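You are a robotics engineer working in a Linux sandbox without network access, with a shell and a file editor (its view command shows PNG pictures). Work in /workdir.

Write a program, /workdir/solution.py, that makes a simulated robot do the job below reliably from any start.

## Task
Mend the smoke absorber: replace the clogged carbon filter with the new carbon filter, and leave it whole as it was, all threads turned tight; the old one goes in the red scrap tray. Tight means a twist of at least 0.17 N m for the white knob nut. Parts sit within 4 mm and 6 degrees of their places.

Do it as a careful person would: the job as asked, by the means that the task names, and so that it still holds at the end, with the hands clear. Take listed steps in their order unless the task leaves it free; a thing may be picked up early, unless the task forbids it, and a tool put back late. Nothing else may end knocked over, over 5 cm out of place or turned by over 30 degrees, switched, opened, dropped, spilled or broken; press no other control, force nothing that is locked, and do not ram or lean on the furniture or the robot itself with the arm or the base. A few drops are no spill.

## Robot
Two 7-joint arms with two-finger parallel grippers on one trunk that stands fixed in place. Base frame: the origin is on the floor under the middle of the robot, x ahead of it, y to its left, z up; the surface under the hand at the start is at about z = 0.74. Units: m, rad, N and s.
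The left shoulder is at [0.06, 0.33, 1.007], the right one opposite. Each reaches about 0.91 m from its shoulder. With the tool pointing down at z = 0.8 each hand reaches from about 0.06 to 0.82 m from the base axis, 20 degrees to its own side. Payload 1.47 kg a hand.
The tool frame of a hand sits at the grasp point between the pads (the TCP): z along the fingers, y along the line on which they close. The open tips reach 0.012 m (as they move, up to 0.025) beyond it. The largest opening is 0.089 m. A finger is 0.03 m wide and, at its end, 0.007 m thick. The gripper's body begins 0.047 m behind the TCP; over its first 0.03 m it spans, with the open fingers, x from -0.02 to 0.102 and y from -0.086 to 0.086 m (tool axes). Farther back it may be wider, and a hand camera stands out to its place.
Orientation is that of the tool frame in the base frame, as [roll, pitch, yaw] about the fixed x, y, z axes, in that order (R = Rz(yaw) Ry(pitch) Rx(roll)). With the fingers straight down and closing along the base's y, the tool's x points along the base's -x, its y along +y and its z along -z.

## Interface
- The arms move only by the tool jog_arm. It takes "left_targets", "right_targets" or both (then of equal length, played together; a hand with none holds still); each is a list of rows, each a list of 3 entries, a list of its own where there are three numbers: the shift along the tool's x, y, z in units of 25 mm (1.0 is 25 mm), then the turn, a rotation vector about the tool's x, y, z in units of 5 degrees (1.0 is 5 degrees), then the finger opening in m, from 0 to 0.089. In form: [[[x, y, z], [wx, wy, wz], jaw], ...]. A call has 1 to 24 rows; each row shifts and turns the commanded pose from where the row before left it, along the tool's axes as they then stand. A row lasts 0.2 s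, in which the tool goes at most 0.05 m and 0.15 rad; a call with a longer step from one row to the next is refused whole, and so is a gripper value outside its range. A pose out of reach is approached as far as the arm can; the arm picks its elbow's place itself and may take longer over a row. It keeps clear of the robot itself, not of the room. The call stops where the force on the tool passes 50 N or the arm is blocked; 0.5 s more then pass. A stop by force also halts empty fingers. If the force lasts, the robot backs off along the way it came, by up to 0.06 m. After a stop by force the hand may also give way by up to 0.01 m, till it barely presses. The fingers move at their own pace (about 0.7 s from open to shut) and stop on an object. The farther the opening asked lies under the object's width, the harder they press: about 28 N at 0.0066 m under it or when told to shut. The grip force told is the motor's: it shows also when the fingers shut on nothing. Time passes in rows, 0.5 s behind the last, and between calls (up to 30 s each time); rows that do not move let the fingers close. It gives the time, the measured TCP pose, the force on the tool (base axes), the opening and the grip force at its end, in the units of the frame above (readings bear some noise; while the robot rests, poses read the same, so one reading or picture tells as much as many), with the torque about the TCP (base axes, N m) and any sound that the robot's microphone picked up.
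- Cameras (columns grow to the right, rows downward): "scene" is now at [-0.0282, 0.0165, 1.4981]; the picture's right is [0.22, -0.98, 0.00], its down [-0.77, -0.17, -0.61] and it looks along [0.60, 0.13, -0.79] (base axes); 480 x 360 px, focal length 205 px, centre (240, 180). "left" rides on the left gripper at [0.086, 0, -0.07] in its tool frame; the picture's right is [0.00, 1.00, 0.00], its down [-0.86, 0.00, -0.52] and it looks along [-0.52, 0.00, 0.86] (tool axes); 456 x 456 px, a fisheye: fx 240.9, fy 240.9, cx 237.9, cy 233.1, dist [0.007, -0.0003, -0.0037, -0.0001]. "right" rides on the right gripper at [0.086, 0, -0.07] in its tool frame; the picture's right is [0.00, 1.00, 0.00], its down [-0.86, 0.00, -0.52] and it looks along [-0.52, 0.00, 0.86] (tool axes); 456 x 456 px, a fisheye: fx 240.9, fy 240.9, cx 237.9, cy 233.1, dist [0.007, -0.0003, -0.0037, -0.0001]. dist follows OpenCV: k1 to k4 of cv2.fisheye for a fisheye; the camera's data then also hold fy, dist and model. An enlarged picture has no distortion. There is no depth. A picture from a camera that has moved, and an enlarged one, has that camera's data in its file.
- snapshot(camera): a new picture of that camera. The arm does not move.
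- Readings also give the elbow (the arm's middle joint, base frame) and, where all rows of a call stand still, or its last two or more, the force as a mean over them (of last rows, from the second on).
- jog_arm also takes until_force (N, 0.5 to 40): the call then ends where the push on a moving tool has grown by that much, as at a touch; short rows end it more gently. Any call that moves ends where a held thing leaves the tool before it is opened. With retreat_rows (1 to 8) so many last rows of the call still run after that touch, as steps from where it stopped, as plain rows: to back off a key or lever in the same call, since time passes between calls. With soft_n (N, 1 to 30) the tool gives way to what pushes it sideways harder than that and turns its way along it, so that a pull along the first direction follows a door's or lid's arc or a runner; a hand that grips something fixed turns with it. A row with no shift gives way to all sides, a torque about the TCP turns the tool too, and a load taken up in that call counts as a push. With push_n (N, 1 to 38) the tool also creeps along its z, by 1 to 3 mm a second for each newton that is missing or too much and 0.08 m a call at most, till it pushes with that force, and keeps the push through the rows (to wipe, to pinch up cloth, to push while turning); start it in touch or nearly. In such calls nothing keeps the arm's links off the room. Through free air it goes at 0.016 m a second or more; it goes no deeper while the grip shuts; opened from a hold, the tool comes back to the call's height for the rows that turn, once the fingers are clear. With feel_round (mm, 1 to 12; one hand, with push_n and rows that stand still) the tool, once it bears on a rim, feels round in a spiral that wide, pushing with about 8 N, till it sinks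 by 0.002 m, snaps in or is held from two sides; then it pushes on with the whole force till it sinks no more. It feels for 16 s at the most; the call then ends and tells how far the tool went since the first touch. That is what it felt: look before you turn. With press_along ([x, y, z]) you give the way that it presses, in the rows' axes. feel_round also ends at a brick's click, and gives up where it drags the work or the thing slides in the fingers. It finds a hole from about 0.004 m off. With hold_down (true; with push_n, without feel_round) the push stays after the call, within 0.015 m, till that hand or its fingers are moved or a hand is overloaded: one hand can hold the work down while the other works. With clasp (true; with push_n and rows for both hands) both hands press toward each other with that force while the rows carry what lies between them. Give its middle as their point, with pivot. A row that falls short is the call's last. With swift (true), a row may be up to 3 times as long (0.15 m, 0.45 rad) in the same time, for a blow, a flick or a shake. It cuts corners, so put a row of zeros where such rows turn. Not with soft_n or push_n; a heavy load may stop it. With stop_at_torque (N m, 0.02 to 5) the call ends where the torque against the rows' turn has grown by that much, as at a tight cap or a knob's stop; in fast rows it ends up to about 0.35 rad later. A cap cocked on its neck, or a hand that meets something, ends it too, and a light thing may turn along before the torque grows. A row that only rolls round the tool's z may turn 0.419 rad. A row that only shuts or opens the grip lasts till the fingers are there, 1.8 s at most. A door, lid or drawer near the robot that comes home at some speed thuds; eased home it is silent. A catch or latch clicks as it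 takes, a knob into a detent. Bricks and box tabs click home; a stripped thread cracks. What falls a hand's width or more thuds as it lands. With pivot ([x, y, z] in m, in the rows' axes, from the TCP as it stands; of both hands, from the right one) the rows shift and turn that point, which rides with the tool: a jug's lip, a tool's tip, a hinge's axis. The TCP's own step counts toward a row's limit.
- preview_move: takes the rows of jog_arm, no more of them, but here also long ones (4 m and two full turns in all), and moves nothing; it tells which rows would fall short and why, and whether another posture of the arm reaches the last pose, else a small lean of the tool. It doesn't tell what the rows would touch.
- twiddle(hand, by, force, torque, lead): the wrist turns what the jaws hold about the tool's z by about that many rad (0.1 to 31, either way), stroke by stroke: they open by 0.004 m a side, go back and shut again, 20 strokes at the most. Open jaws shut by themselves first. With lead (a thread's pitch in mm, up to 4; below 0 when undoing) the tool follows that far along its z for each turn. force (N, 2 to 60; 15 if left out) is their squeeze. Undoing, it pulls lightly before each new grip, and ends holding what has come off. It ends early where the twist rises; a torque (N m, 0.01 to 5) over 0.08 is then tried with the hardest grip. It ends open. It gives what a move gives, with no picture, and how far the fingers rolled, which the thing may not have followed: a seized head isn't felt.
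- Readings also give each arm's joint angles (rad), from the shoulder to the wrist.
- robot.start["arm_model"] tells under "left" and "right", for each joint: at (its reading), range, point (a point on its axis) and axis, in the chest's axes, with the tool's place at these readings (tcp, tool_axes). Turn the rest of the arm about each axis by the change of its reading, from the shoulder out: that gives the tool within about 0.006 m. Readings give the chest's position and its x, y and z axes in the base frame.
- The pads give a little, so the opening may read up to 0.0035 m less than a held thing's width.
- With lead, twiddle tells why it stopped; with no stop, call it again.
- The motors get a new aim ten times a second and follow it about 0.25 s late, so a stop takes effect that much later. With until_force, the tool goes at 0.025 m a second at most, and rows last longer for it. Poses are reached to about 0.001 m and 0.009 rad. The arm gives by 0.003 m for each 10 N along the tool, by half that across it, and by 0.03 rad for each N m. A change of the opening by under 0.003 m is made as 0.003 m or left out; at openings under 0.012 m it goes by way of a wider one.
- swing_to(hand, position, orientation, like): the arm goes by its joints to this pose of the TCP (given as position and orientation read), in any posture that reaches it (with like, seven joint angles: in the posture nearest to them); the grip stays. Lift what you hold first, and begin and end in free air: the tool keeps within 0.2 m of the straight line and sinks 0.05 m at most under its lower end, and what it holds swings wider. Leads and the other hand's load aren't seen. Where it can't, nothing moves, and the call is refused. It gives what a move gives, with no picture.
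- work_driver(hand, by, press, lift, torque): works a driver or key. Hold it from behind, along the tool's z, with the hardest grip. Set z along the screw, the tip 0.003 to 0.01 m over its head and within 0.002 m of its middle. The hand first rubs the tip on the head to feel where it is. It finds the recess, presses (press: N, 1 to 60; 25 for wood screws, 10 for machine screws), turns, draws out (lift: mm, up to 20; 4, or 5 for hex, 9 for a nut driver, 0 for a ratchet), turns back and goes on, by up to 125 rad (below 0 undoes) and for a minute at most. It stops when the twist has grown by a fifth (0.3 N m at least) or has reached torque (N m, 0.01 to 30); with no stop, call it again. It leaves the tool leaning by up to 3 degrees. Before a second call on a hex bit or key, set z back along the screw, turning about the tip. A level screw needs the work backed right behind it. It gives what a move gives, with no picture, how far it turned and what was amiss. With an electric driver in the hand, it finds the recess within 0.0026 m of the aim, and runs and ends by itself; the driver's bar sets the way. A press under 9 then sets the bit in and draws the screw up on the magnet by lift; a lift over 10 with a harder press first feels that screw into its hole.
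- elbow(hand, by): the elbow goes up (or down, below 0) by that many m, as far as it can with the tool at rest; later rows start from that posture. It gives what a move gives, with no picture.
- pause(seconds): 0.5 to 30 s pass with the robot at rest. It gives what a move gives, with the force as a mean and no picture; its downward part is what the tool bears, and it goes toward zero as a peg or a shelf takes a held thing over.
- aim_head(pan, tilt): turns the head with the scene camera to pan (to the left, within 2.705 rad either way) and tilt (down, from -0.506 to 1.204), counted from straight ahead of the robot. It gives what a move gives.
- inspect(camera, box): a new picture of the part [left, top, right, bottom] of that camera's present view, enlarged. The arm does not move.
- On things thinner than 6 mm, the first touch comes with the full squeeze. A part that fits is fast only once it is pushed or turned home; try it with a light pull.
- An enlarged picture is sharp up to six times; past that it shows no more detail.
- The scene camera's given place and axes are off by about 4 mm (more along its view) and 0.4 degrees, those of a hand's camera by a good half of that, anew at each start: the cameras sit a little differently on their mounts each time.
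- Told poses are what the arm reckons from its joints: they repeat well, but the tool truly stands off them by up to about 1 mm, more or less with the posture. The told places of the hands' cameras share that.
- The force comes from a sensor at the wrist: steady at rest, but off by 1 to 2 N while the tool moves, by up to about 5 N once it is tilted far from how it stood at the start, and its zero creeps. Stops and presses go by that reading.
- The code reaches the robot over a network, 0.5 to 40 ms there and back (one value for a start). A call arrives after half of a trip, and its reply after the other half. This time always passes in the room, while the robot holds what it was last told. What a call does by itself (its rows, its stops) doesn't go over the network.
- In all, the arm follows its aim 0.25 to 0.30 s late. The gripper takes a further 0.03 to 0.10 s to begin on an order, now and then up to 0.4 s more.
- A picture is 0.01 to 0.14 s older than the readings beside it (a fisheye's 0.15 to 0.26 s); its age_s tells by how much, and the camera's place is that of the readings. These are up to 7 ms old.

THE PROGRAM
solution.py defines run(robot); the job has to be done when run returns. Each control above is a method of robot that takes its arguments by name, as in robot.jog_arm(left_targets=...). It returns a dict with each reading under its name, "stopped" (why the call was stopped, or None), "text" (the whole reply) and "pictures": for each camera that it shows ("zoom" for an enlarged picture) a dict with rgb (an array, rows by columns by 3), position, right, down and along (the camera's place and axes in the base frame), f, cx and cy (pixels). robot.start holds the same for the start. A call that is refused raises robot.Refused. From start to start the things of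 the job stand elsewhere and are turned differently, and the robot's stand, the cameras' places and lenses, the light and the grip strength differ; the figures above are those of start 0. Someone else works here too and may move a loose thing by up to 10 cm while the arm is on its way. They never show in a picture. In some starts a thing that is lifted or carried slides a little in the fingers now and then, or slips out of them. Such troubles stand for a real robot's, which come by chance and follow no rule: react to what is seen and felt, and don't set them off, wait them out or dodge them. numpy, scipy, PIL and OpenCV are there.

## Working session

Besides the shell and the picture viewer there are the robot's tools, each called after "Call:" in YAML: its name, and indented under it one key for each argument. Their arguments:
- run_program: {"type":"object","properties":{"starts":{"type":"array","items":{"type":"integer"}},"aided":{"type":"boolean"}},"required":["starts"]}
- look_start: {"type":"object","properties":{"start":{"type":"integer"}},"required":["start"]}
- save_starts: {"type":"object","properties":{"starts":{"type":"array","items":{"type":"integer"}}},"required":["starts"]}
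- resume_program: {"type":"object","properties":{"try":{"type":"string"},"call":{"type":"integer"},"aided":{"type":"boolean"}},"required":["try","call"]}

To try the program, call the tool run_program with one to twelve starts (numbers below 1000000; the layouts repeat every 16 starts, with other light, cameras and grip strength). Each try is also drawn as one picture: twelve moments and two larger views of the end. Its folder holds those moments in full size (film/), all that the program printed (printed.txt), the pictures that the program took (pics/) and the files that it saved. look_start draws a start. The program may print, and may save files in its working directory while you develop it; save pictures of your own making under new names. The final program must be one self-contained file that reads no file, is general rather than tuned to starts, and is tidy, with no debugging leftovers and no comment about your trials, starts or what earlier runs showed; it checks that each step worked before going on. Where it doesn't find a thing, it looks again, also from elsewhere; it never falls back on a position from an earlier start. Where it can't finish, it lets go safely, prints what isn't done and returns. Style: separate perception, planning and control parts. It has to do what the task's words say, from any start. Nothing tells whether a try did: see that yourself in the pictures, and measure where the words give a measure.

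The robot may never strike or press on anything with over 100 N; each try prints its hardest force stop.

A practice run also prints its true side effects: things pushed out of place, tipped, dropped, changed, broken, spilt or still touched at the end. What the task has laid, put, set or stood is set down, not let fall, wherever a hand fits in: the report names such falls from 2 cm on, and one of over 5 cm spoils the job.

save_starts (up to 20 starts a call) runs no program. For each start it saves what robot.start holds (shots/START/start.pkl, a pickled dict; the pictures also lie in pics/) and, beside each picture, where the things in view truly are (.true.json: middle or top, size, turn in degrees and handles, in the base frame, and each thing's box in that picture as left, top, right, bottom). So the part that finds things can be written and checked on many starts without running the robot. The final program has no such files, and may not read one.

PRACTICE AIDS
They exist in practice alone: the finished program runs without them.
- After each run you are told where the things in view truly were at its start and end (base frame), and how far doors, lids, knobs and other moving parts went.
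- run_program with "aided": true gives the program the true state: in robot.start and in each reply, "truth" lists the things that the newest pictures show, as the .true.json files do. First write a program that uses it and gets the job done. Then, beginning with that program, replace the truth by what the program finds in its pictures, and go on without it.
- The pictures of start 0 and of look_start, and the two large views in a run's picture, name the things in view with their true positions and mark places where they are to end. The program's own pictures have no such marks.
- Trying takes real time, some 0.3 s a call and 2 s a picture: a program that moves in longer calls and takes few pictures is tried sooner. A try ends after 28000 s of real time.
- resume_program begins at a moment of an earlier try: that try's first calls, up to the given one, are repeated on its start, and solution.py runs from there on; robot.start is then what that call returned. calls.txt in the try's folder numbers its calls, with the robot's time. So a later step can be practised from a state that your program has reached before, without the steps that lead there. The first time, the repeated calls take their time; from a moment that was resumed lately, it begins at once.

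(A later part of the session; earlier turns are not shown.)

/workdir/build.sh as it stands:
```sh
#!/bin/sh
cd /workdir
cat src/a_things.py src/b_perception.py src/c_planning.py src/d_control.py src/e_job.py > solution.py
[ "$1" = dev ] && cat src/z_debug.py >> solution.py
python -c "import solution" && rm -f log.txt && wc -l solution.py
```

```bash
cd /workdir; cat src/e_job.py; cat src/z_debug.py
```

```text
# ======================================================================================
# The job
# ======================================================================================

LOOSE = 0.13           # a thing that was moved, or has fallen, is looked for this far around
LOOKOUT = BENCH + 0.13
CLEAR = CARRY + FINGERTIP + 0.01   # at this height the TCP passes over all the things
WINDS = (0.0, 2.1, -2.1)           # three sides to look from
TIGHT = 0.26           # N m; the job asks for 0.17 at least
TRIES = 8


def around(pose, radius, height=0.0):
    return place(frame(pose[:3, 3]), circle(radius, height, 12))


class Scout:
    """Moves the cameras about, and keeps the things' places up to date."""

    def __init__(self, rig, hands, kit):
        self.rig, self.hands, self.kit = rig, hands, kit
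        self.room = self.planner = None

    # ---- getting about ----

    def _go(self, hand, pose):
        miss = np.linalg.inv(hand.pose) @ pose
        if np.linalg.norm(miss[:3, 3]) > 0.004 or np.linalg.norm(turn_of(miss)) > 0.03:
            route = self.planner.route(hand.arm, hand.joints, pose, hand.jaw)
            if route is None:
                raise Trouble(f"there is no clear way for the {hand.side} hand")
            hand.swing(route)

    def park(self, but=None):
        for hand in self.hands.values():
            if hand is not but:
                self._go(hand, hand.arm.parked)

    def look_from(self, hand, pose, shape):
        """Brings an empty hand to where a thing under this pose of the tool is in good view."""
        height = max(pose[2, 3] + (0.036 if shape is NUT else 0.06), CLEAR)
        pose = hand.arm.drawn_in(raised(pose, height - pose[2, 3]))
        opening = 0.05 if shape is NUT else FULLY_OPEN
        if self.room.hand_gap(pose, opening) < 0.015:
            opening = opening_for(shape)
        hand.set_jaw(min(hand.jaw, opening))
        self.park(but=hand)
        self._go(hand, pose)
        hand.set_jaw(opening)

    def nearest_hand(self, pose):
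        tool = frame((*pose[:2, 3], LOOKOUT)) @ DOWN
        return max(self.hands.values(), key=lambda hand: min(hand.arm.slack(tool), 0.03) + 0.01 * hand.is_calibrated)

    # ---- with the head's camera ----

    def _head_views(self):
        for pan, side in ((0.0, 0.42), (0.25, 0.6), (-0.25, 0.6)):
            yield View(self.rig.scene_picture(pan, list(product((0.25, 1.0), (-side, side), (BENCH,)))))

    def survey(self):
        """Finds the things on the bench, and the room between them."""
        for view in self._head_views():
            poses = {thing: find_on_bench(view, thing.shape) for thing in self.kit.loose}
            missing = [thing.name for thing, pose in poses.items() if pose is None]
            if not missing:
                break
        else:
            raise Trouble(f"the {missing[0]} is not to be seen")
        for thing, pose in poses.items():
            thing.pose = pose
        self.room = Room(*bench_map(view, self.kit.loose), self.kit)
        self.planner = Planner({side: hand.arm for side, hand in self.hands.items()}, self.room)

    # ---- with a hand's camera ----

    def _without_twins(self, view, thing):
        """The view without the other things that look like this one."""
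        twins = self.kit.nuts if thing.shape is NUT else [self.kit.grille] * (thing.shape is FILTER)
        for twin in twins:
            if twin is not thing and not twin.lost and (twin.shape is NUT or not thing.fallen):
                view.hide(place(twin.pose, twin.shape.outline.corners))
        return view

    def _view_of(self, hand, thing, pose, margin=0.017):
        return hand.view(hand.picture(around(pose, thing.shape.radius + margin, thing.shape.top)))

    def sight(self, hand, thing):
        """Measures a thing's pose from where the hand is; gives the view, or None if it does not show there."""
        view = self._view_of(hand, thing, thing.pose)
        if thing.fallen:
            pose = find_fallen(view, thing.shape, thing.pose)
        else:
            pose = find_upright(view, thing.shape, thing.pose, 0.02 if thing.shape is NUT else 0.07)
        if pose is None:
            return None
        thing.pose = pose
        return view

    def confirm(self, hand, thing):
        """Measures the pose of a thing that has to be about where it is thought to be; gives the view."""
        expected = thing.pose
        view = self.sight(hand, thing)
        if view is None:
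            self.kit.put(thing, expected)
            thing.lost, thing.fallen = True, thing not in (self.kit.absorber, self.kit.tray)
            raise Trouble(f"the {thing.name} is not at its place")
        if apart(thing.pose, expected) > 0.02:
            raise Trouble(f"the {thing.name} has been moved")
        return view

    def locate(self, hand, thing, grasp):
        """Measures a thing's pose from over its grasp. What sits in the absorber is found by the absorber."""
        self.calibrate(hand)
        self.look_from(hand, thing.pose @ grasp, thing.shape)
        if thing.holder is not self.kit.absorber:
            self.confirm(hand, thing)
            return
        thing.pose = oriented(self.confirm(hand, thing.holder), thing.shape, thing.pose)
        if thing.shape is NUT:
            self.sight(hand, thing)

    def calibrate(self, hand):
        """Measures the mount of a hand's camera, from three sides of the absorber."""
        if hand.is_calibrated:
            return
        absorber, views = self.kit.absorber, []
        surveyed = absorber.pose
        for wind in WINDS:
            self.look_from(hand, hand.arm.upright((*absorber.pose[:2, 3], LOOKOUT), wind), absorber.shape)
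            views.append(self.confirm(hand, absorber))
        fit = fit_outline(views, absorber.shape, absorber.pose, RESTING, 0.009, MOUNT_ERROR)
        if not fit.is_good:
            raise Trouble("the views of the absorber do not agree")
        absorber.pose = frame((*fit.pose[:2, 3], BENCH), yaw_of(fit.pose))
        if not any(other.is_calibrated for other in self.hands.values()):
            self.room.correct((absorber.pose - surveyed)[:2, 3], but=absorber)
        hand.mount = fit.mount

    def check_hold(self, hand):
        """Measures how the load sits in the fingers; tells how far it has slid."""
        shape, was = hand.load.shape, hand.load_pose
        picture = hand.picture(around(was, 1.1 * shape.radius + 0.006, shape.top))
        pose = find_held(hand.view(picture, hide_load=False), shape, hand.load_pose)
        hand.hold = np.linalg.inv(hand.pose) @ pose
        return np.linalg.norm((pose - was)[:3, 3])

    def measure_stud(self, hand, stud):
        """The place of the stud under a held nut, as near as a close look tells it."""
        fit = upright_fit(hand.view(hand.picture(around(stud, 0.02, 0.005))), STUD, stud, 0.003)
        return fit.pose if fit.support > 0.4 else stud

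    # ---- lost things ----

    def find_lost(self):
        for thing in self.kit.things:
            if thing.lost:
                if not any(self._find_near(thing, near) for near in self._likely_places(thing)):
                    raise Trouble(f"the {thing.name} is not to be found")
                thing.lost = False

    def _likely_places(self, thing):
        """Its last place first, then those that the head's camera shows."""
        yield thing.pose
        self.park()
        for view in self._head_views():
            poses = sightings(self._without_twins(view, thing), thing.shape, frame((*MAP_CENTRE, BENCH)), 0.45, [0.0])
            yield from [pose for pose in poses if self.room.floor_gap(pose[:3, 3], self.kit.things) > 0][:2]

    def _find_near(self, thing, near):
        """Looks around a place from three sides; tells whether the thing was found."""
        hand, shape = self.nearest_hand(near), thing.shape
        for wind in WINDS:
            self.look_from(hand, hand.arm.upright((*near[:2, 3], LOOKOUT), wind), GRILLE)
            view = self._without_twins(self._view_of(hand, thing, frame((*near[:2, 3], BENCH)), LOOSE), thing)
            for pose in sightings(view, shape, near, LOOSE, LANDINGS if thing.fallen else [0.0])[:3]:
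                thing.pose = pose
                if self.sight(hand, thing):
                    self._settle(thing)
                    return True
        thing.pose = near
        return False

    def _settle(self, thing):
        """Takes a fallen thing as set down if it lies flat on the bare bench, or a nut on its stud."""
        pose = thing.pose
        if thing.shape is NUT and apart(pose, stud := self.kit.stud(thing)) < 0.004:
            self.kit.put(thing, raised(stud, np.clip(pose[2, 3] - stud[2, 3], 0.0, NUT_TRAVEL)), self.kit.absorber)
        elif tilt_of(pose) < 0.06 and pose[2, 3] < BENCH + 0.006 and set(self.room.around(thing)) == {thing}:
            self.kit.put(thing, frame((*pose[:2, 3], BENCH), yaw_of(pose)))


class Handler:
    """Takes things up and sets them down."""

    def __init__(self, scout):
        self.scout, self.hands, self.kit = scout, scout.hands, scout.kit
        self.origin = None   # where the thing in hand came from

    @property
    def planner(self):
        return self.scout.planner

    def move(self, thing, goals):
        """Takes a thing to one of its goals, unless it lies well where it is."""
        if goals.holder is None and thing.holder is None and not thing.fallen:
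            plan = self.planner.transfer(thing, goals)
            if plan and np.allclose(plan.goal, thing.pose, atol=0.002):
                return
        self.deliver(self.fetch(thing, goals), goals)

    def fetch(self, thing, goals, sides=SIDES):
        """Takes a thing up with a hand and a grasp that suit its goals, by way of the bench if need be."""
        if self.planner.transfer(thing, goals, sides) is None:
            stopovers = self.planner.stopovers(thing, goals, sides)
            self.deliver(self._pick(thing, stopovers, SIDES), stopovers)
        return self._pick(thing, goals, sides)

    def _plan(self, thing, goals, sides):
        plan = self.planner.transfer(thing, goals, sides)
        if plan is None:
            raise Trouble(f"there is no way to move the {thing.name}")
        return plan

    def _pick(self, thing, goals, sides):
        plan = self._plan(thing, goals, sides)
        hand = self.hands[plan.side]
        self.scout.locate(hand, thing, plan.grasp)
        plan = self._plan(thing, goals, [hand.side])
        try:
            if abs(hand.arm.turn(hand.pose, thing.pose @ plan.grasp)) > 0.3:
                self.scout.look_from(hand, thing.pose @ plan.grasp, thing.shape)
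            self.reach(hand, thing, plan.grasp)
            hand.take(thing, plan.grasp)
        except Trouble:
            self.planner.shun(thing, plan)
            raise
        self.origin = None if thing.fallen else Goals(thing.pose, thing.holder)
        self.lift_off(hand)
        return hand

    def reach(self, hand, thing, grasp):
        """Brings the open fingers down around a thing's handle."""
        over = thing.pose @ frame((0, 0, thing.shape.height - thing.shape.shoulder + 0.006)) @ grasp
        hand.set_jaw(opening_for(thing.shape))
        hand.settle(raised(over, max(hand.aim[2, 3] - over[2, 3] - 0.005, 0.0)))
        target = thing.pose @ grasp
        met = (thing.fallen and hand.feel(over)) or hand.feel(target)
        if met and np.linalg.norm(hand.pose[:3, 3] - target[:3, 3]) > 0.004:
            raise Trouble(f"the fingers met something over the {thing.name}")

    def lift(self, hand):
        """Raises the load to its carrying height; tells whether it came freely."""
        thing = hand.load
        rise = self.planner.carry_height(thing.shape) - place(hand.load_pose, thing.shape.outline.corners)[:, 2].min()
        return rise < 0.002 or not hand.feel(raised(hand.aim, rise), 20.0 if thing is self.kit.absorber else 7.0)

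    def lift_off(self, hand):
        """Lifts a thing that has just been gripped; one that is caught is left where it was."""
        thing, start = hand.load, hand.aim
        pose, holder, fallen = thing.pose, thing.holder, thing.fallen
        self.kit.put(thing, hand.load_pose)
        if not self.lift(hand):
            hand.feel(start)
            hand.let_go()
            self.kit.put(thing, pose, holder)
            thing.fallen = fallen
            raise Trouble(f"the {thing.name} is caught")

    def _carry(self, hand, goal):
        over = raised(goal, self.planner.carry_height(hand.load.shape) - goal[2, 3]) @ np.linalg.inv(hand.hold)
        hand.glide(over, hand.arm.turn(hand.aim, over))

    def line_up(self, hand, goals):
        """Carries the load to over a goal, and looks at both; gives the goal as it is seen."""
        thing, holder = hand.load, goals.holder
        for _ in range(3):
            plan = self.planner.onward(thing, goals, hand.side, np.linalg.inv(hand.hold))
            if plan is None:
                raise Trouble(f"there is no way to bring the {thing.name} to its place")
            goal = Goals(plan.goal, holder)
            vantage = None if holder is None else plan.goal if thing.shape is NUT else self.planner.vantage(thing, plan)
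            if vantage is not None:
                self._carry(hand, vantage)
                if not self.scout.sight(hand, holder):
                    holder.lost = True
                    raise Trouble(f"the {holder.name} is not at its place")
            if apart(goal.poses[0], plan.goal) < 0.015:
                self._carry(hand, goal.poses[0])
                slid = thing is not self.kit.absorber and self.scout.check_hold(hand) > 0.002
                if slid and thing.shape is NUT and holder:
                    raise Trouble(f"the {thing.name} has slid in the fingers")
                return goal.poses[0]
        raise Trouble(f"the {holder.name} does not stay in place")

    def lower(self, hand, goal, snug=None):
        """Lowers the load by touch; tells whether it is borne at the goal. A fit is pushed home to within snug."""
        target = goal @ np.linalg.inv(hand.hold)
        hand.settle(raised(target, hand.aim[2, 3] - target[2, 3]))
        borne = hand.feel(raised(target, -0.012), 10.0 if hand.load is self.kit.absorber else TOUCH)
        if snug and hand.pose[2, 3] - target[2, 3] > snug:
            borne = hand.feel(raised(target, -0.012), PUSH)
        return borne and hand.pose[2, 3] - target[2, 3] < (snug or 0.007)

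    def deliver(self, hand, goals):
        """Sets the load down at one of its goals, and looks whether it lies there."""
        thing = hand.load
        for _ in range(3):
            goal = self.line_up(hand, goals)
            if self.lower(hand, goal, 0.003 if goals.holder is self.kit.absorber else None):
                break
            self.lift(hand)
        else:
            if goals.holder:
                goals.holder.lost = True
            raise Trouble(f"the {thing.name} does not come down at its place")
< truncated lines 319-367 >
...t.nuts
        return [("find the things", self.get_ready),
                ("bring the absorber within reach", self.bring_within_reach),
                ("take the first nut off", lambda: self.take_off(first)),
                ("take the second nut off", lambda: self.take_off(second)),
                ("lay the grille aside", lambda: self.handler.move(kit.grille, self.planner.spots_for(kit.grille))),
                ("put the clogged filter in the tray", lambda: self.handler.move(kit.old_filter, tray_goals(kit.tray))),
                ("fit the new filter", lambda: self.handler.move(kit.new_filter, seat_goals(kit.absorber, FILTER_SEAT))),
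                ("fit the grille", lambda: self.handler.move(kit.grille, seat_goals(kit.absorber, BODY_TOP))),
                ("screw the first nut tight", lambda: self.screw_on(first)),
                ("screw the second nut tight", lambda: self.screw_on(second)),
                ("put the absorber back", self.put_back),
                ("take the hands away", self.scout.park)]

    def attempt(self, step):
        """Does a step; after a trouble it tidies up and begins the step anew."""
        for tries_left in reversed(range(TRIES)):
            try:
                self.handler.free_hands()
                self.scout.find_lost()
                return step()
            except Trouble:
                if not tries_left:
                    raise

    # ---- the absorber's place ----

    def get_ready(self):
        for hand in self.hands.values():
            hand.swing(first_route(hand.arm, hand.joints))
        self.scout.survey()

    def bring_within_reach(self):
        absorber = self.kit.absorber
        self.scout.calibrate(self.scout.nearest_hand(absorber.pose))
        if self.home is None:
            self.home = absorber.pose
        pose = self.planner.work_pose(absorber, self.kit.tray, self.kit.new_filter)
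        if pose is None:
            raise Trouble("no place on the bench puts the absorber in reach")
        self.handler.move(absorber, Goals(pose))

    def put_back(self):
        absorber = self.kit.absorber
        moved = apart(self.home, absorber.pose) > 0.01 or abs(wrap(yaw_of(self.home) - yaw_of(absorber.pose))) > 0.1
        if moved and self.planner.transfer(absorber, Goals(self.home)):
            self.handler.move(absorber, Goals(self.home))

    # ---- nuts ----

    def wrench(self, nut):
        """The hand that suits turning this nut."""
        costs = {hand: self.planner.wrench_costs(side, self.kit.stud(nut)[None])[0] for side, hand in self.hands.items()}
        if not np.isfinite(min(costs.values())):
            raise Trouble(f"the {nut.name} is out of reach")
        return min(costs, key=costs.get)

    def reach_for(self, nut, wind):
        """Brings the open fingers around a nut on its stud, with the wrist wound to this angle."""
        hand = self.wrench(nut)
        grasp = frame((0, 0, TIP_GAP + FINGERTIP)) @ DOWN
        upright = hand.arm.upright((nut.pose @ grasp)[:3, 3])
        self.scout.locate(hand, nut, np.linalg.inv(nut.pose) @ upright)
        hand.jaw = opening_for(NUT)
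        hand.wind_to(wind)
        nut.pose = frame(nut.pose[:3, 3], yaw_of(hand.aim) + np.pi)
        self.handler.reach(hand, nut, grasp)
        return hand, grasp

    def rise_of(self, nut):
        return nut.pose[2, 3] - BENCH - NUT_SEAT

    def unscrew(self, nut):
        """Turns a nut off its stud; gives the hand that then holds it."""
        hand, grasp = self.reach_for(nut, STROKE / 2)
        for _ in range(16):
            hand.set_jaw(SHUT if self.rise_of(nut) < PITCH / 2 else LIGHT_GRIP)
            if not hand.grips(NUT):
                raise Trouble(f"the fingers missed the {nut.name}")
            rise = min(PITCH * STROKE / (2 * np.pi), NUT_TRAVEL - self.rise_of(nut))
            if hand.roll(-STROKE, rise):
                raise Trouble(f"the {nut.name} does not turn")
            nut.pose = raised(nut.pose, rise)
            if self.rise_of(nut) > NUT_TRAVEL - PITCH / 2 and hand.pulls_free():
                hand.take(nut, grasp)
                self.handler.origin = None
                self.handler.lift_off(hand)
                return hand
            hand.set_jaw(opening_for(NUT))
            hand.roll(STROKE)
        raise Trouble(f"the {nut.name} does not come off")

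    def take_off(self, nut):
        if nut.holder:
            hand = self.unscrew(nut)
            self.handler.deliver(hand, self.planner.spots_beside_grille(nut, self.kit.grille))
        else:
            self.handler.move(nut, self.planner.spots_beside_grille(nut, self.kit.grille))

    def set_on_stud(self, hand, goal):
        """Lowers the held nut over its stud; where it meets the stud's end, it tries round about."""
        for shift in np.vstack([np.zeros(3), circle(0.0018, 0.0, 6)]):
            if self.handler.lower(hand, frame(shift) @ goal, 0.001):
                return True
            hand.glide(raised(hand.aim, 0.003))
        return False

    def start_thread(self, nut):
        """Sets a nut on its stud, and turns it until the thread holds it."""
        goals = Goals(self.kit.stud(nut, NUT_TRAVEL) @ frame(yaw=np.radians(np.arange(0, 360, 30))), self.kit.absorber)
        hand = self.handler.fetch(nut, goals, [self.wrench(nut).side])
        height = self.handler.line_up(hand, goals)[2, 3]
        hand.wind_to(-STROKE / 2)
        stud = self.scout.measure_stud(hand, self.kit.stud(nut))
        if not self.set_on_stud(hand, frame((*stud[:2, 3], height), yaw_of(hand.load_pose))):
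            raise Trouble(f"the {nut.name} does not go over its stud")
        hand.set_jaw(LIGHT_GRIP)
        hand.roll(STROKE, -1.5 * PITCH, stop_at_torque=0.2)
        if hand.pulls_free():
            raise Trouble(f"the {nut.name} does not take its thread")
        hand.let_go()
        self.kit.put(nut, self.kit.stud(nut, NUT_TRAVEL - PITCH), self.kit.absorber)
        self.handler.withdraw(hand)

    def screw_on(self, nut):
        if nut.holder is None:
            self.start_thread(nut)
        hand, _ = self.reach_for(nut, -STROKE / 2)
        for _ in range(14):
            hand.set_jaw(LIGHT_GRIP)
            sink = min(PITCH * STROKE / (2 * np.pi), self.rise_of(nut))
            stiff = hand.roll(STROKE, -sink, stop_at_torque=0.15)
            nut.pose = raised(nut.pose, 0.0 if stiff else -sink)
            hand.set_jaw(opening_for(NUT))
            if (stiff or sink < PITCH / 10) and self.tighten(hand):
                return self.check_seat(hand, nut)
            hand.wind_to(-STROKE / 2)
        raise Trouble(f"the {nut.name} does not get tight")

    @staticmethod
    def tighten(hand):
        """Tells whether the nut takes the torque, and takes it again without turning on."""
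        hand.wind_to(-1.0)
        for attempt in range(4):
            turned = hand.tighten(TIGHT)
            if turned is None or (attempt and turned < 0.15):
                return turned is not None
        return False

    def check_seat(self, hand, nut):
        """Feels whether a tight nut is down on the grille; one that has jammed higher up is taken off again."""
        seated = frame((*hand.aim[:2, 3], BENCH + NUT_SEAT + NUT.top + FINGERTIP), yaw_of(hand.aim) + np.pi) @ DOWN
        hand.glide(raised(seated, NUT_TRAVEL + 0.004))
        hand.set_jaw(0.014)
        if not hand.feel(raised(seated, -0.004)):
            raise Trouble(f"the {nut.name} is not on its stud")
        rise = hand.pose[2, 3] - seated[2, 3]
        self.handler.withdraw(hand)
        nut.pose = self.kit.stud(nut, rise if rise > 0.0025 else 0.0)
        if rise > 0.0025:
            self.take_off(nut)
            raise Trouble(f"the {nut.name} has jammed over its seat")


def run(robot):
    job = Job(robot)
    steps = job.steps()
    for done, (_, step) in enumerate(steps):
        try:
            job.attempt(step)
        except Trouble as trouble:
            job.handler.give_up()
            print(f"Stopped, since {trouble}. Not done: {'; '.join(name for name, _ in steps[done:])}.")
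            return
    print("The smoke absorber is mended.")


# ---- development hooks (not part of the final program) ----
import pickle, time, traceback, zlib
np.set_printoptions(precision=2, suppress=True, linewidth=200)
_f = open('log.txt', 'a')
D = dict(job=None, truth=[], n=0, pics=[], width=0, t0=time.time())
def log(*a):
    _f.write(' '.join(map(str, a)) + '\n'); _f.flush()
TRUE = {'smoke absorber': 'smoke absorber', 'scrap tray': 'scrap tray', 'new filter': 'new carbon filter',
        'clogged filter': 'clogged carbon filter', 'grille': 'absorber grille', 'first nut': 'white knob nut', 'second nut': 'white knob nut'}
def true_of(name, near):
    c = [t for t in D['truth'] if t['name'] == TRUE.get(name) and 'centre' in t]
    return min(c, key=lambda t: np.linalg.norm(np.array(t['centre']) - near[:3, 3])) if c else None
def versus(thing, pose):
    t = true_of(thing.name, pose)
    if not t: return ''
    mid = place(pose, [[0, 0, thing.shape.height / 2]])[0]
    return f"err{(np.array(t['centre'])[:2] - mid[:2]) * 1e3} dz{(t['foot_top_z'][0] - pose[2, 3]) * 1e3:.1f} yaw{np.degrees(wrap(np.radians(t['yaw']) - yaw_of(pose), np.pi)):.0f} tilt{t['tilt']}"
LAST = {}
def in_hand(h):
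    t = true_of(h.load.name, h.load_pose)
    if not t: return ''
    return f"rel{(np.linalg.inv(h.pose) @ [*t['centre'], 1])[:3] * 1e3}"
def watch(truth):
    held = [TRUE.get(h.load.name) for h in D['job'].hands.values() if h.load]
    if 'smoke absorber' in held: LAST.clear(); return
    for t in truth or []:
        if 'centre' not in t or t['name'] not in list(TRUE.values()) + ['leaflet']: continue
        c = np.array(t['centre']); old = LAST.setdefault(t['name'], [])
        if t['name'] in held: old.clear(); continue
        d = [np.linalg.norm(c - o) for o in old]
        if len(old) == (2 if 'nut' in t['name'] else 1) and min(d) > 0.006: log('EVENT', t['name'], 'moved', old[int(np.argmin(d))] * 1e3, '->', c * 1e3, 'tilt', t['tilt'])
        if d and (min(d) < 0.02 or len(old) == (2 if 'nut' in t['name'] else 1)): old[int(np.argmin(d))] = c
        else: old.append(c)
_call = Rig.call
def call(self, control, **a):
    D['n'] += 1
    stopped = _call(self, control, **a); r = self.readings; D['truth'] = r.get('truth', D['truth'])
    side = a.get('hand') or ('left' if 'left_targets' in a else 'right')
    h = D['job'].hands[side]; rows = a.get(side + '_targets', [])
    extra = [l[:150] for l in r['text'].split('\n') if l and not l.startswith(('left_', 'right_', 'chest', 'head', 'time_s', 'stopped in', 'left joints allow', 'right joints allow', 'stops so far'))]
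    opts = {k: v for k, v in a.items() if k in ('until_force', 'stop_at_torque', 'push_n', 'feel_round')}
    like = f" dq{abs(np.array(a['like']) - h.joints).max():.2f}" if 'like' in a else ''
    watch(r.get('truth'))
    log(f"  {D['n']} {r['time_s']} {control[:5]} {side[0]} n{len(rows)}{opts or ''}{like} p{h.pose[:3, 3] * 1e3} q3/7 {h.joints[[2, 6]]} w{h.arm.width(h.joints):.3f} F{np.array(r[side + '_force'])} T{r[side + '_ft_torque'][2]} gap{h.gap * 1e3:.1f}",
        ('HELD ' + versus(h.load, h.load_pose) + ' ' + in_hand(h)) if h.load else '', (stopped or '')[:200], extra or '')
    return stopped
Rig.call = call
_enlarge = Rig.enlarge
def enlarge(self, camera, corners):
    D['n'] += 1
    z = self.robot.inspect(camera=camera, box=[int(v) for v in corners]); D['truth'] = z.get('truth', D['truth']); pic = z['pictures']['zoom']; watch(z.get('truth'))
    j = D['job']; h = j.hands.get(camera)
    D['pics'].append(dict(n=D['n'], camera=camera, pic=pic, truth=z.get('truth'), who=[f.name for f in traceback.extract_stack()[-6:-1] if f.name != 'wrapped'],
                          things={t.name: t.pose for t in j.kit.things}, tool=h and h.pose, mount=h and h.mount, gap=h and h.gap, hold=h and h.hold, load=h and h.load and h.load.name))
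    log('  picture', len(D['pics']) - 1, camera)
    return pic
Rig.enlarge = enlarge
_fit = fit_outline
def fit_outline(views, shape, guess, *a):
    f = _fit(views, shape, guess, *a); d = np.linalg.inv(guess) @ f.pose
    if any(x.name == 'best_fit' for x in traceback.extract_stack()[-4:]): D.setdefault('fits', []).append((f.support * f.count, f.support, f.count)); return f
    log(f"    fit {[k for k, v in globals().items() if v is shape][0]} sup{f.support:.2f} n{f.count} d{d[:3, 3] * 1e3}{np.degrees(turn_of(d))}", f"mount{f.mount[:3, 3] * 1e3}{np.degrees(turn_of(f.mount))}" if len(views) > 1 else '')
    return f
_best_fit = best_fit
def best_fit(views, shape, guesses, *a):
    D['fits'] = []; p = _best_fit(views, shape, guesses, *a); d = np.linalg.inv(guesses[0]) @ p if p is not None else np.eye(4)
    log(f"    best {[k for k, v in globals().items() if v is shape][0]} {p is not None} sup/n {np.array(max(D['fits'])[1:])} d{d[:3, 3] * 1e3}{np.degrees(turn_of(d))}")
    return p
_search = search
def search(view, shape, guess, radius, *a):
    r = _search(view, shape, guess, radius, *a)
    log(f"    search {[k for k, v in globals().items() if v is shape][0]} r{radius} {np.array([s for s, _ in r])} d{(r[0][1] - guess)[:2, 3] * 1e3}")
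    return r
def trace(cls, name):
    fn = getattr(cls, name)
    def wrapped(self, *a, **k):
        names = [x.name if isinstance(x, Thing) else x.side for x in a if isinstance(x, (Thing, Hand))]
        if name != 'sight': log(name.upper(), *names)
        try:
            r = fn(self, *a, **k)
        except Trouble as t:
            if not hasattr(t, 'logged'): t.logged = True; log('TROUBLE in', name, t)
            raise
        if name == 'sight': log('SIGHT', *names, r is not None, 'fallen' * a[1].fallen, versus(a[1], a[1].pose), f"mytilt{np.degrees(tilt_of(a[1].pose)):.0f}")
        if name == 'check_hold': log('HOLD', versus(a[0].load, a[0].load_pose), f'slid{r * 1e3:.1f}')
        if name == 'lower': log('LOWERED', r, f'over{(a[0].load_pose[2, 3] - a[1][2, 3]) * 1e3:.1f}', a[0].load.name, a[2:])
        return r
    setattr(cls, name, wrapped)
for _c, _names in ((Scout, 'survey sight locate check_hold measure_stud _find_near'), (Handler, 'move _pick reach line_up lower deliver give_up lift_off'),
                   (Job, 'get_ready bring_within_reach put_back unscrew take_off start_thread screw_on check_seat reach_for')):
    for _n in _names.split(): trace(_c, _n)
_attempt = Job.attempt
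_find_lost = Scout.find_lost
def find_lost(self):
    try: _find_lost(self)
    except Trouble as t:
        log('TROUBLE in find_lost', t); raise
Scout.find_lost = find_lost
_init = Job.__init__
def init(self, robot):
    D['job'] = self; _init(self, robot)
Job.__init__ = init
_run = run
def run(robot):
    try:
        _run(robot)
    except Exception:
        log(traceback.format_exc()); print(traceback.format_exc()[-400:])
    finally:
        log('END real', round(time.time() - D['t0']))
        pickle.dump(D['pics'], open('shots.pkl', 'wb'))
```

```bash
cd /workdir; sed -n 312,372p src/e_job.py; cat src/x_exp.py; cat ed.py; cat ev.py; cat t6.py; cat t2.py; ls runs; nproc
```

```text
            if self.lower(hand, goal, 0.003 if goals.holder is self.kit.absorber else None):
                break
            self.lift(hand)
        else:
            if goals.holder:
                goals.holder.lost = True
            raise Trouble(f"the {thing.name} does not come down at its place")
        hand.let_go()
        self.kit.put(thing, goal, goals.holder)
        self.scout.locate(self.withdraw(hand), thing, np.linalg.inv(hand.hold))

    def withdraw(self, hand):
        """Takes an empty hand up and off whatever is between its fingers."""
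        if hand.aim[2, 3] < CLEAR - 0.003:
            if hand.gap > max(hand.jaw + 0.002, 0.003):
                hand.set_jaw(min(hand.gap + 0.012, FULLY_OPEN))
            hand.glide(raised(hand.aim, CLEAR - hand.aim[2, 3]))
        return hand

    def free_hands(self):
        """Gets the hands empty and clear: a load goes back where it came from, or else onto the bench."""
        for hand in self.hands.values():
            if hand.load:
                origin, self.origin = self.origin, None
                hand.set_jaw(SHUT)
                self.lift(hand)
                self.deliver(hand, origin or self.planner.spots_for(hand.load))
            self.withdraw(hand)

    def give_up(self):
        """Leaves the hands empty; a load that has no other place is set down on what is under it."""
        with suppress(Trouble):
            self.free_hands()
        for hand in self.hands.values():
            with suppress(Trouble):
                if hand.load:
                    hand.feel(raised(hand.aim, BENCH - 0.005 - hand.load_pose[2, 3]))
                    hand.let_go()
                self.withdraw(hand)


class Job:
    def __init__(self, robot):
        rig = Rig(robot)
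        self.kit = Kit()
        self.hands = {side: Hand(rig, side) for side in SIDES}
        self.scout = Scout(rig, self.hands, self.kit)
        self.handler = Handler(self.scout)
        self.home = None   # where the absorber stood

    @property
    def planner(self):
        return self.scout.planner

    def steps(self):
        kit, (first, second) = self.kit, self.kit.nuts
        return [("find the things", self.get_ready),
                ("bring the absorber within reach", self.bring_within_reach),
                ("take the first nut off", lambda: self.take_off(first)),
                ("take the second nut off", lambda: self.take_off(second)),
                ("lay the grille aside", lambda: self.handler.move(kit.grille, self.planner.spots_for(kit.grille))),

def _run(robot):
    job = Job(robot)
    for hand in job.hands.values(): hand.swing(first_route(hand.arm, hand.joints))
    h = job.hands['right']; h.set_jaw(0.025); rig = h.rig
    ims = []
    for lean, yaw in ((0.0, np.pi / 2), (0.8, np.pi / 2), (-0.5, np.pi/2)):
        p = frame((0.45, -0.1, 1.1), yaw) @ DOWN @ offset(turn=(0, lean, 0))
        h.swing([h.arm.posture(p)])
        rig.call('aim_head', pan=-0.2, tilt=0.6); rig.call('pause', seconds=0.5)
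        whole = View(robot.snapshot(camera='scene')['pictures']['scene'])
        c = whole.project(h.pose[:3, 3]); r = 30 if lean == 0 else 75
        c = c + (0, -10 if lean == 0 else -30)
        z = rig.enlarge('scene', [c[0] - r, c[1] - r, c[0] + r, c[1] + r]); v = View(z); im = z['rgb'][..., ::-1].copy()
        for x in (-0.015, 0.015):
            for y in (-0.0125, 0.0125):
                for zz in (0.025, 0):
                    cv2.circle(im, tuple(v.project(place(h.pose, [[x, y, zz]]))[0].round().astype(int)), 2, (0, 0, 255), -1)
        if lean:
            for q, rad in zip(*hand_spheres(0.025)):
                w = place(h.pose, [q]); cv2.circle(im, tuple(v.project(w)[0].round().astype(int)), int(rad * v.scale(w)[0]), (0, 255, 255), 1)
        ims.append(cv2.resize(im, (520, 520)))
    cv2.imwrite('fing.png', np.hstack(ims))
A,B,C,D,J,Z=['/workdir/src/%s.py'%n for n in 'a_things b_perception c_planning d_control e_job z_debug'.split()]
def sub(f,a,b,n=1):
    s=open(f).read(); assert a in s,(f,a); open(f,'w').write(s.replace(a,b,n))
def cut(f,a,b,new=''):
    s=open(f).read(); i=s.index(a); j=s.index(b,i); open(f,'w').write(s[:i]+new+s[j:])
"""Offline bench: replays the pictures of runs through the perception."""
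import pickle,glob,re,sys,time
for f in 'a_things b_perception c_planning d_control'.split(): exec(open(f'/workdir/src/{f}.py').read())
np.set_printoptions(precision=2,suppress=True,linewidth=190)
TRUE = {'smoke absorber': 'smoke absorber', 'scrap tray': 'scrap tray', 'new filter': 'new carbon filter',
        'clogged filter': 'clogged carbon filter', 'grille': 'absorber grille', 'first nut': 'white knob nut', 'second nut': 'white knob nut'}
SH={'scrap tray':TRAY,'new filter':FILTER,'clogged filter':CLOGGED_FILTER,'grille':GRILLE,'first nut':NUT,'second nut':NUT}
def true_of(s,name,near):
    c=[t for t in s['truth'] or [] if t['name']==TRUE[name] and 'centre' in t]
    return min(c,key=lambda t:np.linalg.norm(np.array(t['centre'])-near[:3,3])) if c else None
def tp(t):
    c=np.array(t['centre']);c[2]=t['foot_top_z'][0];return frame(c,np.radians(t['yaw']))
class FH(Hand):
    def __init__(self,s):
        self._p,self._g,self.mount,self.hold=s['tool'],s['gap'],s['mount'],s['hold']
        self.load=s['load'] and Thing(s['load'],SH.get(s['load'],CLOSED_ABSORBER),frame())
    pose=property(lambda self:self._p); gap=property(lambda self:self._g)
def shots(pattern):
    for d in sorted(glob.glob('/workdir/runs/'+pattern)):
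        try: P=pickle.load(open(d+'/shots.pkl','rb'))
        except Exception: continue
        L=open(d+'/log.txt').read()
        for m in re.finditer(r'  picture (\d+) (left|right)\n((?:    .*\n)*)(.*)',L):
            s=P[int(m[1])]; s['id']=d.split('/')[-1]+':'+m[1]; s['log']=m[3]; s['after']=m[4]
            k=re.match(r'SIGHT \w+ (.*?) (True|False)( fallen)?',m[4])
            if k:
                s['kind']='fallen' if k[3] else 'sight'; s['name']=k[1]; s['ok']=k[2]=='True'
                s['shape']=SH.get(k[1]) or globals()[re.search(r'(\w+_ABSORBER)',m[3])[1]]
            elif 'check_hold' in s['who']: s['kind']='held'; s['name']=s['load']; s['shape']=SH[s['load']]
            elif 'measure_stud' in s['who']: s['kind']='stud'; s['name']=s['load']; s['shape']=STUD
            else: s['kind']='other'
            yield s
def view_of(s): return FH(s).view(s['pic'],hide_load=s['kind']!='held')
def shname(sh): return [k for k,v in globals().items() if v is sh and k.isupper()][0]
def draw(v,sh,pose,k=1.15,reach=0.002,gain=5):
    im=cv2.resize(v.rgb.astype(np.uint8)[:,:,::-1],None,fx=k,fy=k,interpolation=cv2.INTER_CUBIC).copy()
    m=cv2.resize(v.seen,im.shape[1::-1])<0.5; im[m]=(im[m]*0.6+np.array([0,0,60])).astype(np.uint8)
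    P,N,F,C=find_edges(v,sh,pose,reach); U=v.project(place(pose,P))
    for u,f,c in zip(U,F,C):
        a=tuple(((u+.5)*k).astype(int)); b=tuple(((u+.5+(f-u)*gain)*k).astype(int))
        if c: cv2.line(im,a,b,(0,255,255),1)
        cv2.circle(im,a,2,(0,0,255) if c else (255,0,255),-1)
    return im
def mont(ims,cols=3,out='/workdir/m.png'):
    h=max(i.shape[0] for i in ims);w=max(i.shape[1] for i in ims)
    M=np.zeros(((len(ims)+cols-1)//cols*h,cols*w,3),np.uint8)
    for i,im in enumerate(ims): M[i//cols*h:i//cols*h+im.shape[0],i%cols*w:i%cols*w+im.shape[1]]=im
    cv2.imwrite(out,M)
from ev import *
import ev
ims=[]
rng=np.random.default_rng(1)
def attitudes():
    return [frame(yaw=yaw)@offset(turn=(0,tilt,0)) for tilt,count in ((0,1),(0.8,8),(1.57,12),(2.3,8),(np.pi,1)) for yaw in np.arange(count)*2*np.pi/count]
for r in ['014_start0','014_start3','014_start8','014_start12','014_start15']:
    P=pickle.load(open(f'runs/{r}/shots.pkl','rb')); L=open(f'runs/{r}/log.txt').read()
    S=[P[int(m[1])] for m in re.finditer(r'picture (\d+) \w+\nXSHOT close',L)][:3]
    for s in S: s['kind']='x'
    V=[view_of(s) for s in S]; t=true_of(S[0],'first nut',S[0]['things']['first nut'])
    for k in range(3):
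        t0=time.time()
        c=np.array(t['centre'])+rng.normal(0,0.0015,3)*(k>0)
        fits=[fit_outline(V,NUT,frame(c)@a@frame((0,0,-0.0085)),ANYHOW,0.004) for a in attitudes()]
        fits.sort(key=lambda f:-f.support*f.count); f=fits[0]
        others=[g for g in fits if g.pose[:3,2]@f.pose[:3,2]<0.9]
        print(r,t['tilt'],'got %.0f'%np.degrees(tilt_of(f.pose)),(place(f.pose,[[0,0,.0075]])[0]-t['centre'])*1e3,'sup %.2f n %d'%(f.support,f.count),'same',len(fits)-len(others),'other %.2f %d'%(others[0].support,others[0].count),'%.1fs'%(time.time()-t0))
    ims+=[cv2.resize(draw(v,NUT,f.pose,k=1,reach=.001,gain=1)[90:370,90:370],(260,260)) for v in V]
mont(ims,6)
from ev import *
import ev, collections
R=collections.defaultdict(list); bad=[]
fits=[]
_u=ev.upright_fit
def uf(*a,**k):
    f=_u(*a,**k); fits.append(f); return f
ev.upright_fit=uf
_s=ev.search; sc=[]
def se(*a):
    r=_s(*a); sc.append(r); return r
ev.search=se
for s in shots(sys.argv[1]):
    if s['kind']!='sight' or s['id'].startswith('012_start0') and int(s['id'].split(':')[1])>9: continue
    g=s['things'][s['name']]; t=true_of(s,s['name'],g)
    if not t or t['tilt']>1: continue
    v=view_of(s); T=tp(t)
    p=find_upright(v,s['shape'],g,0.02 if s['shape'] is NUT else 0.07)
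    if p is None: print('MISS',s['id'],s['name'],np.array([x for x,_ in sc[-1]]),fits[-1].support,(T-g)[:2,3]*1e3); continue
    e=np.linalg.norm((p-T)[:2,3])*1e3
    if e>3.5 and s['mount'] is not None or e>6: print('FAR',s['id'],s['name'],e)
    R[shname(s['shape']),bool(s['load']),s['mount'] is not None].append([e,abs(np.degrees(wrap(yaw_of(p)-yaw_of(T),np.pi)))*(s['shape'] is not NUT),fits[-1].support,sc[-1][0][0],max([x for x,q in sc[-1] if apart(q,p)>0.015]+[0])])
for k,r in sorted(R.items()):
    r=np.array(r); e=r[:,0]; print(' ',k,len(r),'rms %.2f max %.2f yaw %.1f'%(np.sqrt((e**2).mean()),e.max(),r[:,1].max()),'sup',np.percentile(r[:,2],(0,10,50)),'score',np.percentile(r[:,3],(0,10,50)),'other %.2f'%r[:,4].max())
002_start8
003_start12
004_start12
005_start12
006_start12
007_start16
007_start17
007_start19
007_start24
008_start16
009_start18
009_start20
009_start21
009_start22
009_start23
009_start25
009_start26
009_start27
009_start28
009_start29
009_start30
009_start31
010_start0
010_start1
010_start2
010_start3
011_start1
012_start0
012_start1
012_start2
012_start3
013_start0
013_start10
013_start11
013_start12
013_start13
013_start14
013_start4
013_start5
013_start6
013_start7
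013_start8
013_start9
014_start0
014_start12
014_start15
014_start3
014_start5
014_start8
015_start8
2
```

```bash
cd /workdir; ./build.sh; time python t2.py '01[23]*' 2>&1 | tail -30
```

```text
1810 solution.py
FAR 012_start3:31 new filter 3.6767434643563233
FAR 013_start12:4 smoke absorber 218.02473573757896
MISS 013_start8:10 first nut [0.46 0.46 0.46] 0.22727272727272727 [-0.09 -0.77]
  ('CLOGGED_FILTER', False, True) 12 rms 1.03 max 1.65 yaw 0.5 sup [1. 1. 1.] score [0.73 0.76 0.78] other 0.34
  ('CLOSED_ABSORBER', False, False) 124 rms 19.72 max 218.02 yaw 9.0 sup [0.65 0.7  0.88] score [0.34 0.67 0.76] other 0.37
  ('CLOSED_ABSORBER', False, True) 124 rms 1.10 max 2.58 yaw 1.3 sup [0.64 0.78 0.9 ] score [0.56 0.67 0.77] other 0.38
  ('CLOSED_ABSORBER', True, True) 27 rms 1.42 max 2.96 yaw 0.9 sup [0.69 0.75 0.92] score [0.65 0.7  0.8 ] other 0.30
  ('FILTER', False, True) 17 rms 1.23 max 3.68 yaw 0.6 sup [1. 1. 1.] score [0.93 0.94 0.96] other 0.50
  ('GRILLE', False, True) 26 rms 0.77 max 1.47 yaw 0.4 sup [0.87 0.89 1.  ] score [0.73 0.76 0.87] other 0.31
  ('NUT', False, True) 105 rms 1.02 max 2.40 yaw 0.0 sup [0.81 0.85 0.89] score [0.42 0.54 0.72] other 0.51
  ('OPEN_ABSORBER', False, False) 5 rms 1.19 max 1.44 yaw 0.3 sup [0.93 0.95 0.99] score [0.69 0.71 0.76] other 0.12
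  ('OPEN_ABSORBER', False, True) 27 rms 0.88 max 1.80 yaw 0.6 sup [0.94 0.96 0.98] score [0.8  0.82 0.84] other 0.38
  ('OPEN_ABSORBER', True, True) 25 rms 0.83 max 1.75 yaw 0.6 sup [0.94 1.   1.  ] score [0.82 0.86 0.89] other 0.62
  ('TRAY', True, True) 13 rms 1.21 max 2.03 yaw 89.9 sup [0.97 1.   1.  ] score [0.94 0.94 0.97] other 0.54
real	1m16.693s
user	1m16.391s
sys	0m0.400s
```

```bash
cd /workdir; cat lg.sh ss.py; grep -n -A8 'picture 10 ' runs/013_start8/log.txt | cut -c1-200; grep -n -B3 -A8 'picture 4 ' runs/013_start12/log.txt | cut -c1-200; python ss.py 013_start8 10
```

```text
#!/bin/sh
# lg.sh RUN pattern before after [width]
grep -B${3:-8} -A${4:-8} -E "$2" runs/$1/log.txt | sed -e 's/jog_a //' -e 's/q3\/7 \[[^]]*\] w[0-9.]* //' -e "s/{'until_force': /uf/" -e "s/{'stop_at_torque': /st/" -e 's/stopped in row/STOP/' -e 's/(left hand)://' -e 's/(right hand)://' -e 's/  */ /g' | cut -c1-${5:-170}
import sys,pickle,cv2,numpy as np
P=pickle.load(open('runs/%s/shots.pkl'%sys.argv[1],'rb'))
idx=[int(a) for a in sys.argv[2:]]
ims=[]
for i in idx:
    im=P[i]['pic']['rgb'][...,::-1]
    s=520/max(im.shape[:2]); im=cv2.resize(im,None,fx=s,fy=s,interpolation=cv2.INTER_AREA)
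    c=np.zeros((520,520,3),np.uint8); c[:im.shape[0],:im.shape[1]]=im
    cv2.putText(c,'%d %s'%(i,P[i]['who'][-3:]),(4,14),0,0.45,(0,255,255),1); ims.append(c)
while len(ims)%3: ims.append(np.zeros((520,520,3),np.uint8))
cv2.imwrite('m.png',np.vstack([np.hstack(ims[i:i+3]) for i in range(0,len(ims),3)]))
106:  picture 10 left
107-    search NUT r0.02 [0.46 0.46 0.46] d[-4.17  2.5 ]
108-    fit NUT sup0.96 n46 d[3.82 3.08 0.05][-0.  0. -0.] 
109-SIGHT left first nut True  err[-0.21 -0.89] dz0.5 yaw-0 tilt0 mytilt0
110-  57 80.5 jog_a l n7 p[594.4   0.  877.6] q3/7 [ 0.51 -2.51] w0.331 F[-0.2  0.   0.2] T0.0 gap36.1   
111-REACH left first nut
112-  58 81.3 jog_a l n1 p[595.1  -0.3 873. ] q3/7 [ 0.5  -2.51] w0.331 F[ 0.  -0.1  0.2] T0.0 gap36.1   
113-  59 83.8 jog_a l n10{'until_force': 3.0} p[595.5   0.1 841.7] q3/7 [ 0.49 -2.5 ] w0.330 F[0.2 0.  0. ] T0.01 gap36.1   
114-  60 84.8 jog_a l n1 p[595.5  -0.2 842. ] q3/7 [ 0.49 -2.49] w0.330 F[ 0.5 -1.1  0.4] T0.02 gap24.9   
28-    fit CLOSED_ABSORBER sup0.47 n53 d[ 1.29 -1.59  0.07][0.   0.   0.25] 
29-SIGHT left smoke absorber False  err[ 1.72 -1.77] dz0.0 yaw0 tilt0 mytilt0
30-  14 17.8 jog_a l n1 p[629.5 127.5 930.7] q3/7 [0.01 0.  ] w0.349 F[0.  0.1 0.1] T0.0 gap88.7   
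31:  picture 4 left
32-    search CLOSED_ABSORBER r0.07 [0.34 0.24 0.17] d[-27.03  51.99]
33-SIGHT left smoke absorber False  err[-27.4  131.32] dz0.0 yaw87 tilt0 mytilt0
34-  16 22.0 swing l n0 dq0.01 p[629.1 127.  930.1] q3/7 [-0.01  2.1 ] w0.348 F[-0.1  0.   0.1] T0.0 gap88.7   
35-  17 22.7 jog_a l n1 p[629.1 127.2 930. ] q3/7 [-0.01  2.1 ] w0.347 F[-0.1  0.1  0. ] T0.0 gap88.7   
36-  picture 5 left
37-    search CLOSED_ABSORBER r0.13 [0.76 0.33 0.29 0.18] d[ 4.16 -2.08]
38-  19 23.8 jog_a l n1 p[629.1 127.2 930.1] q3/7 [-0.01  2.1 ] w0.348 F[-0.3  0.   0.1] T0.0 gap88.7   
39-  picture 6 left
```

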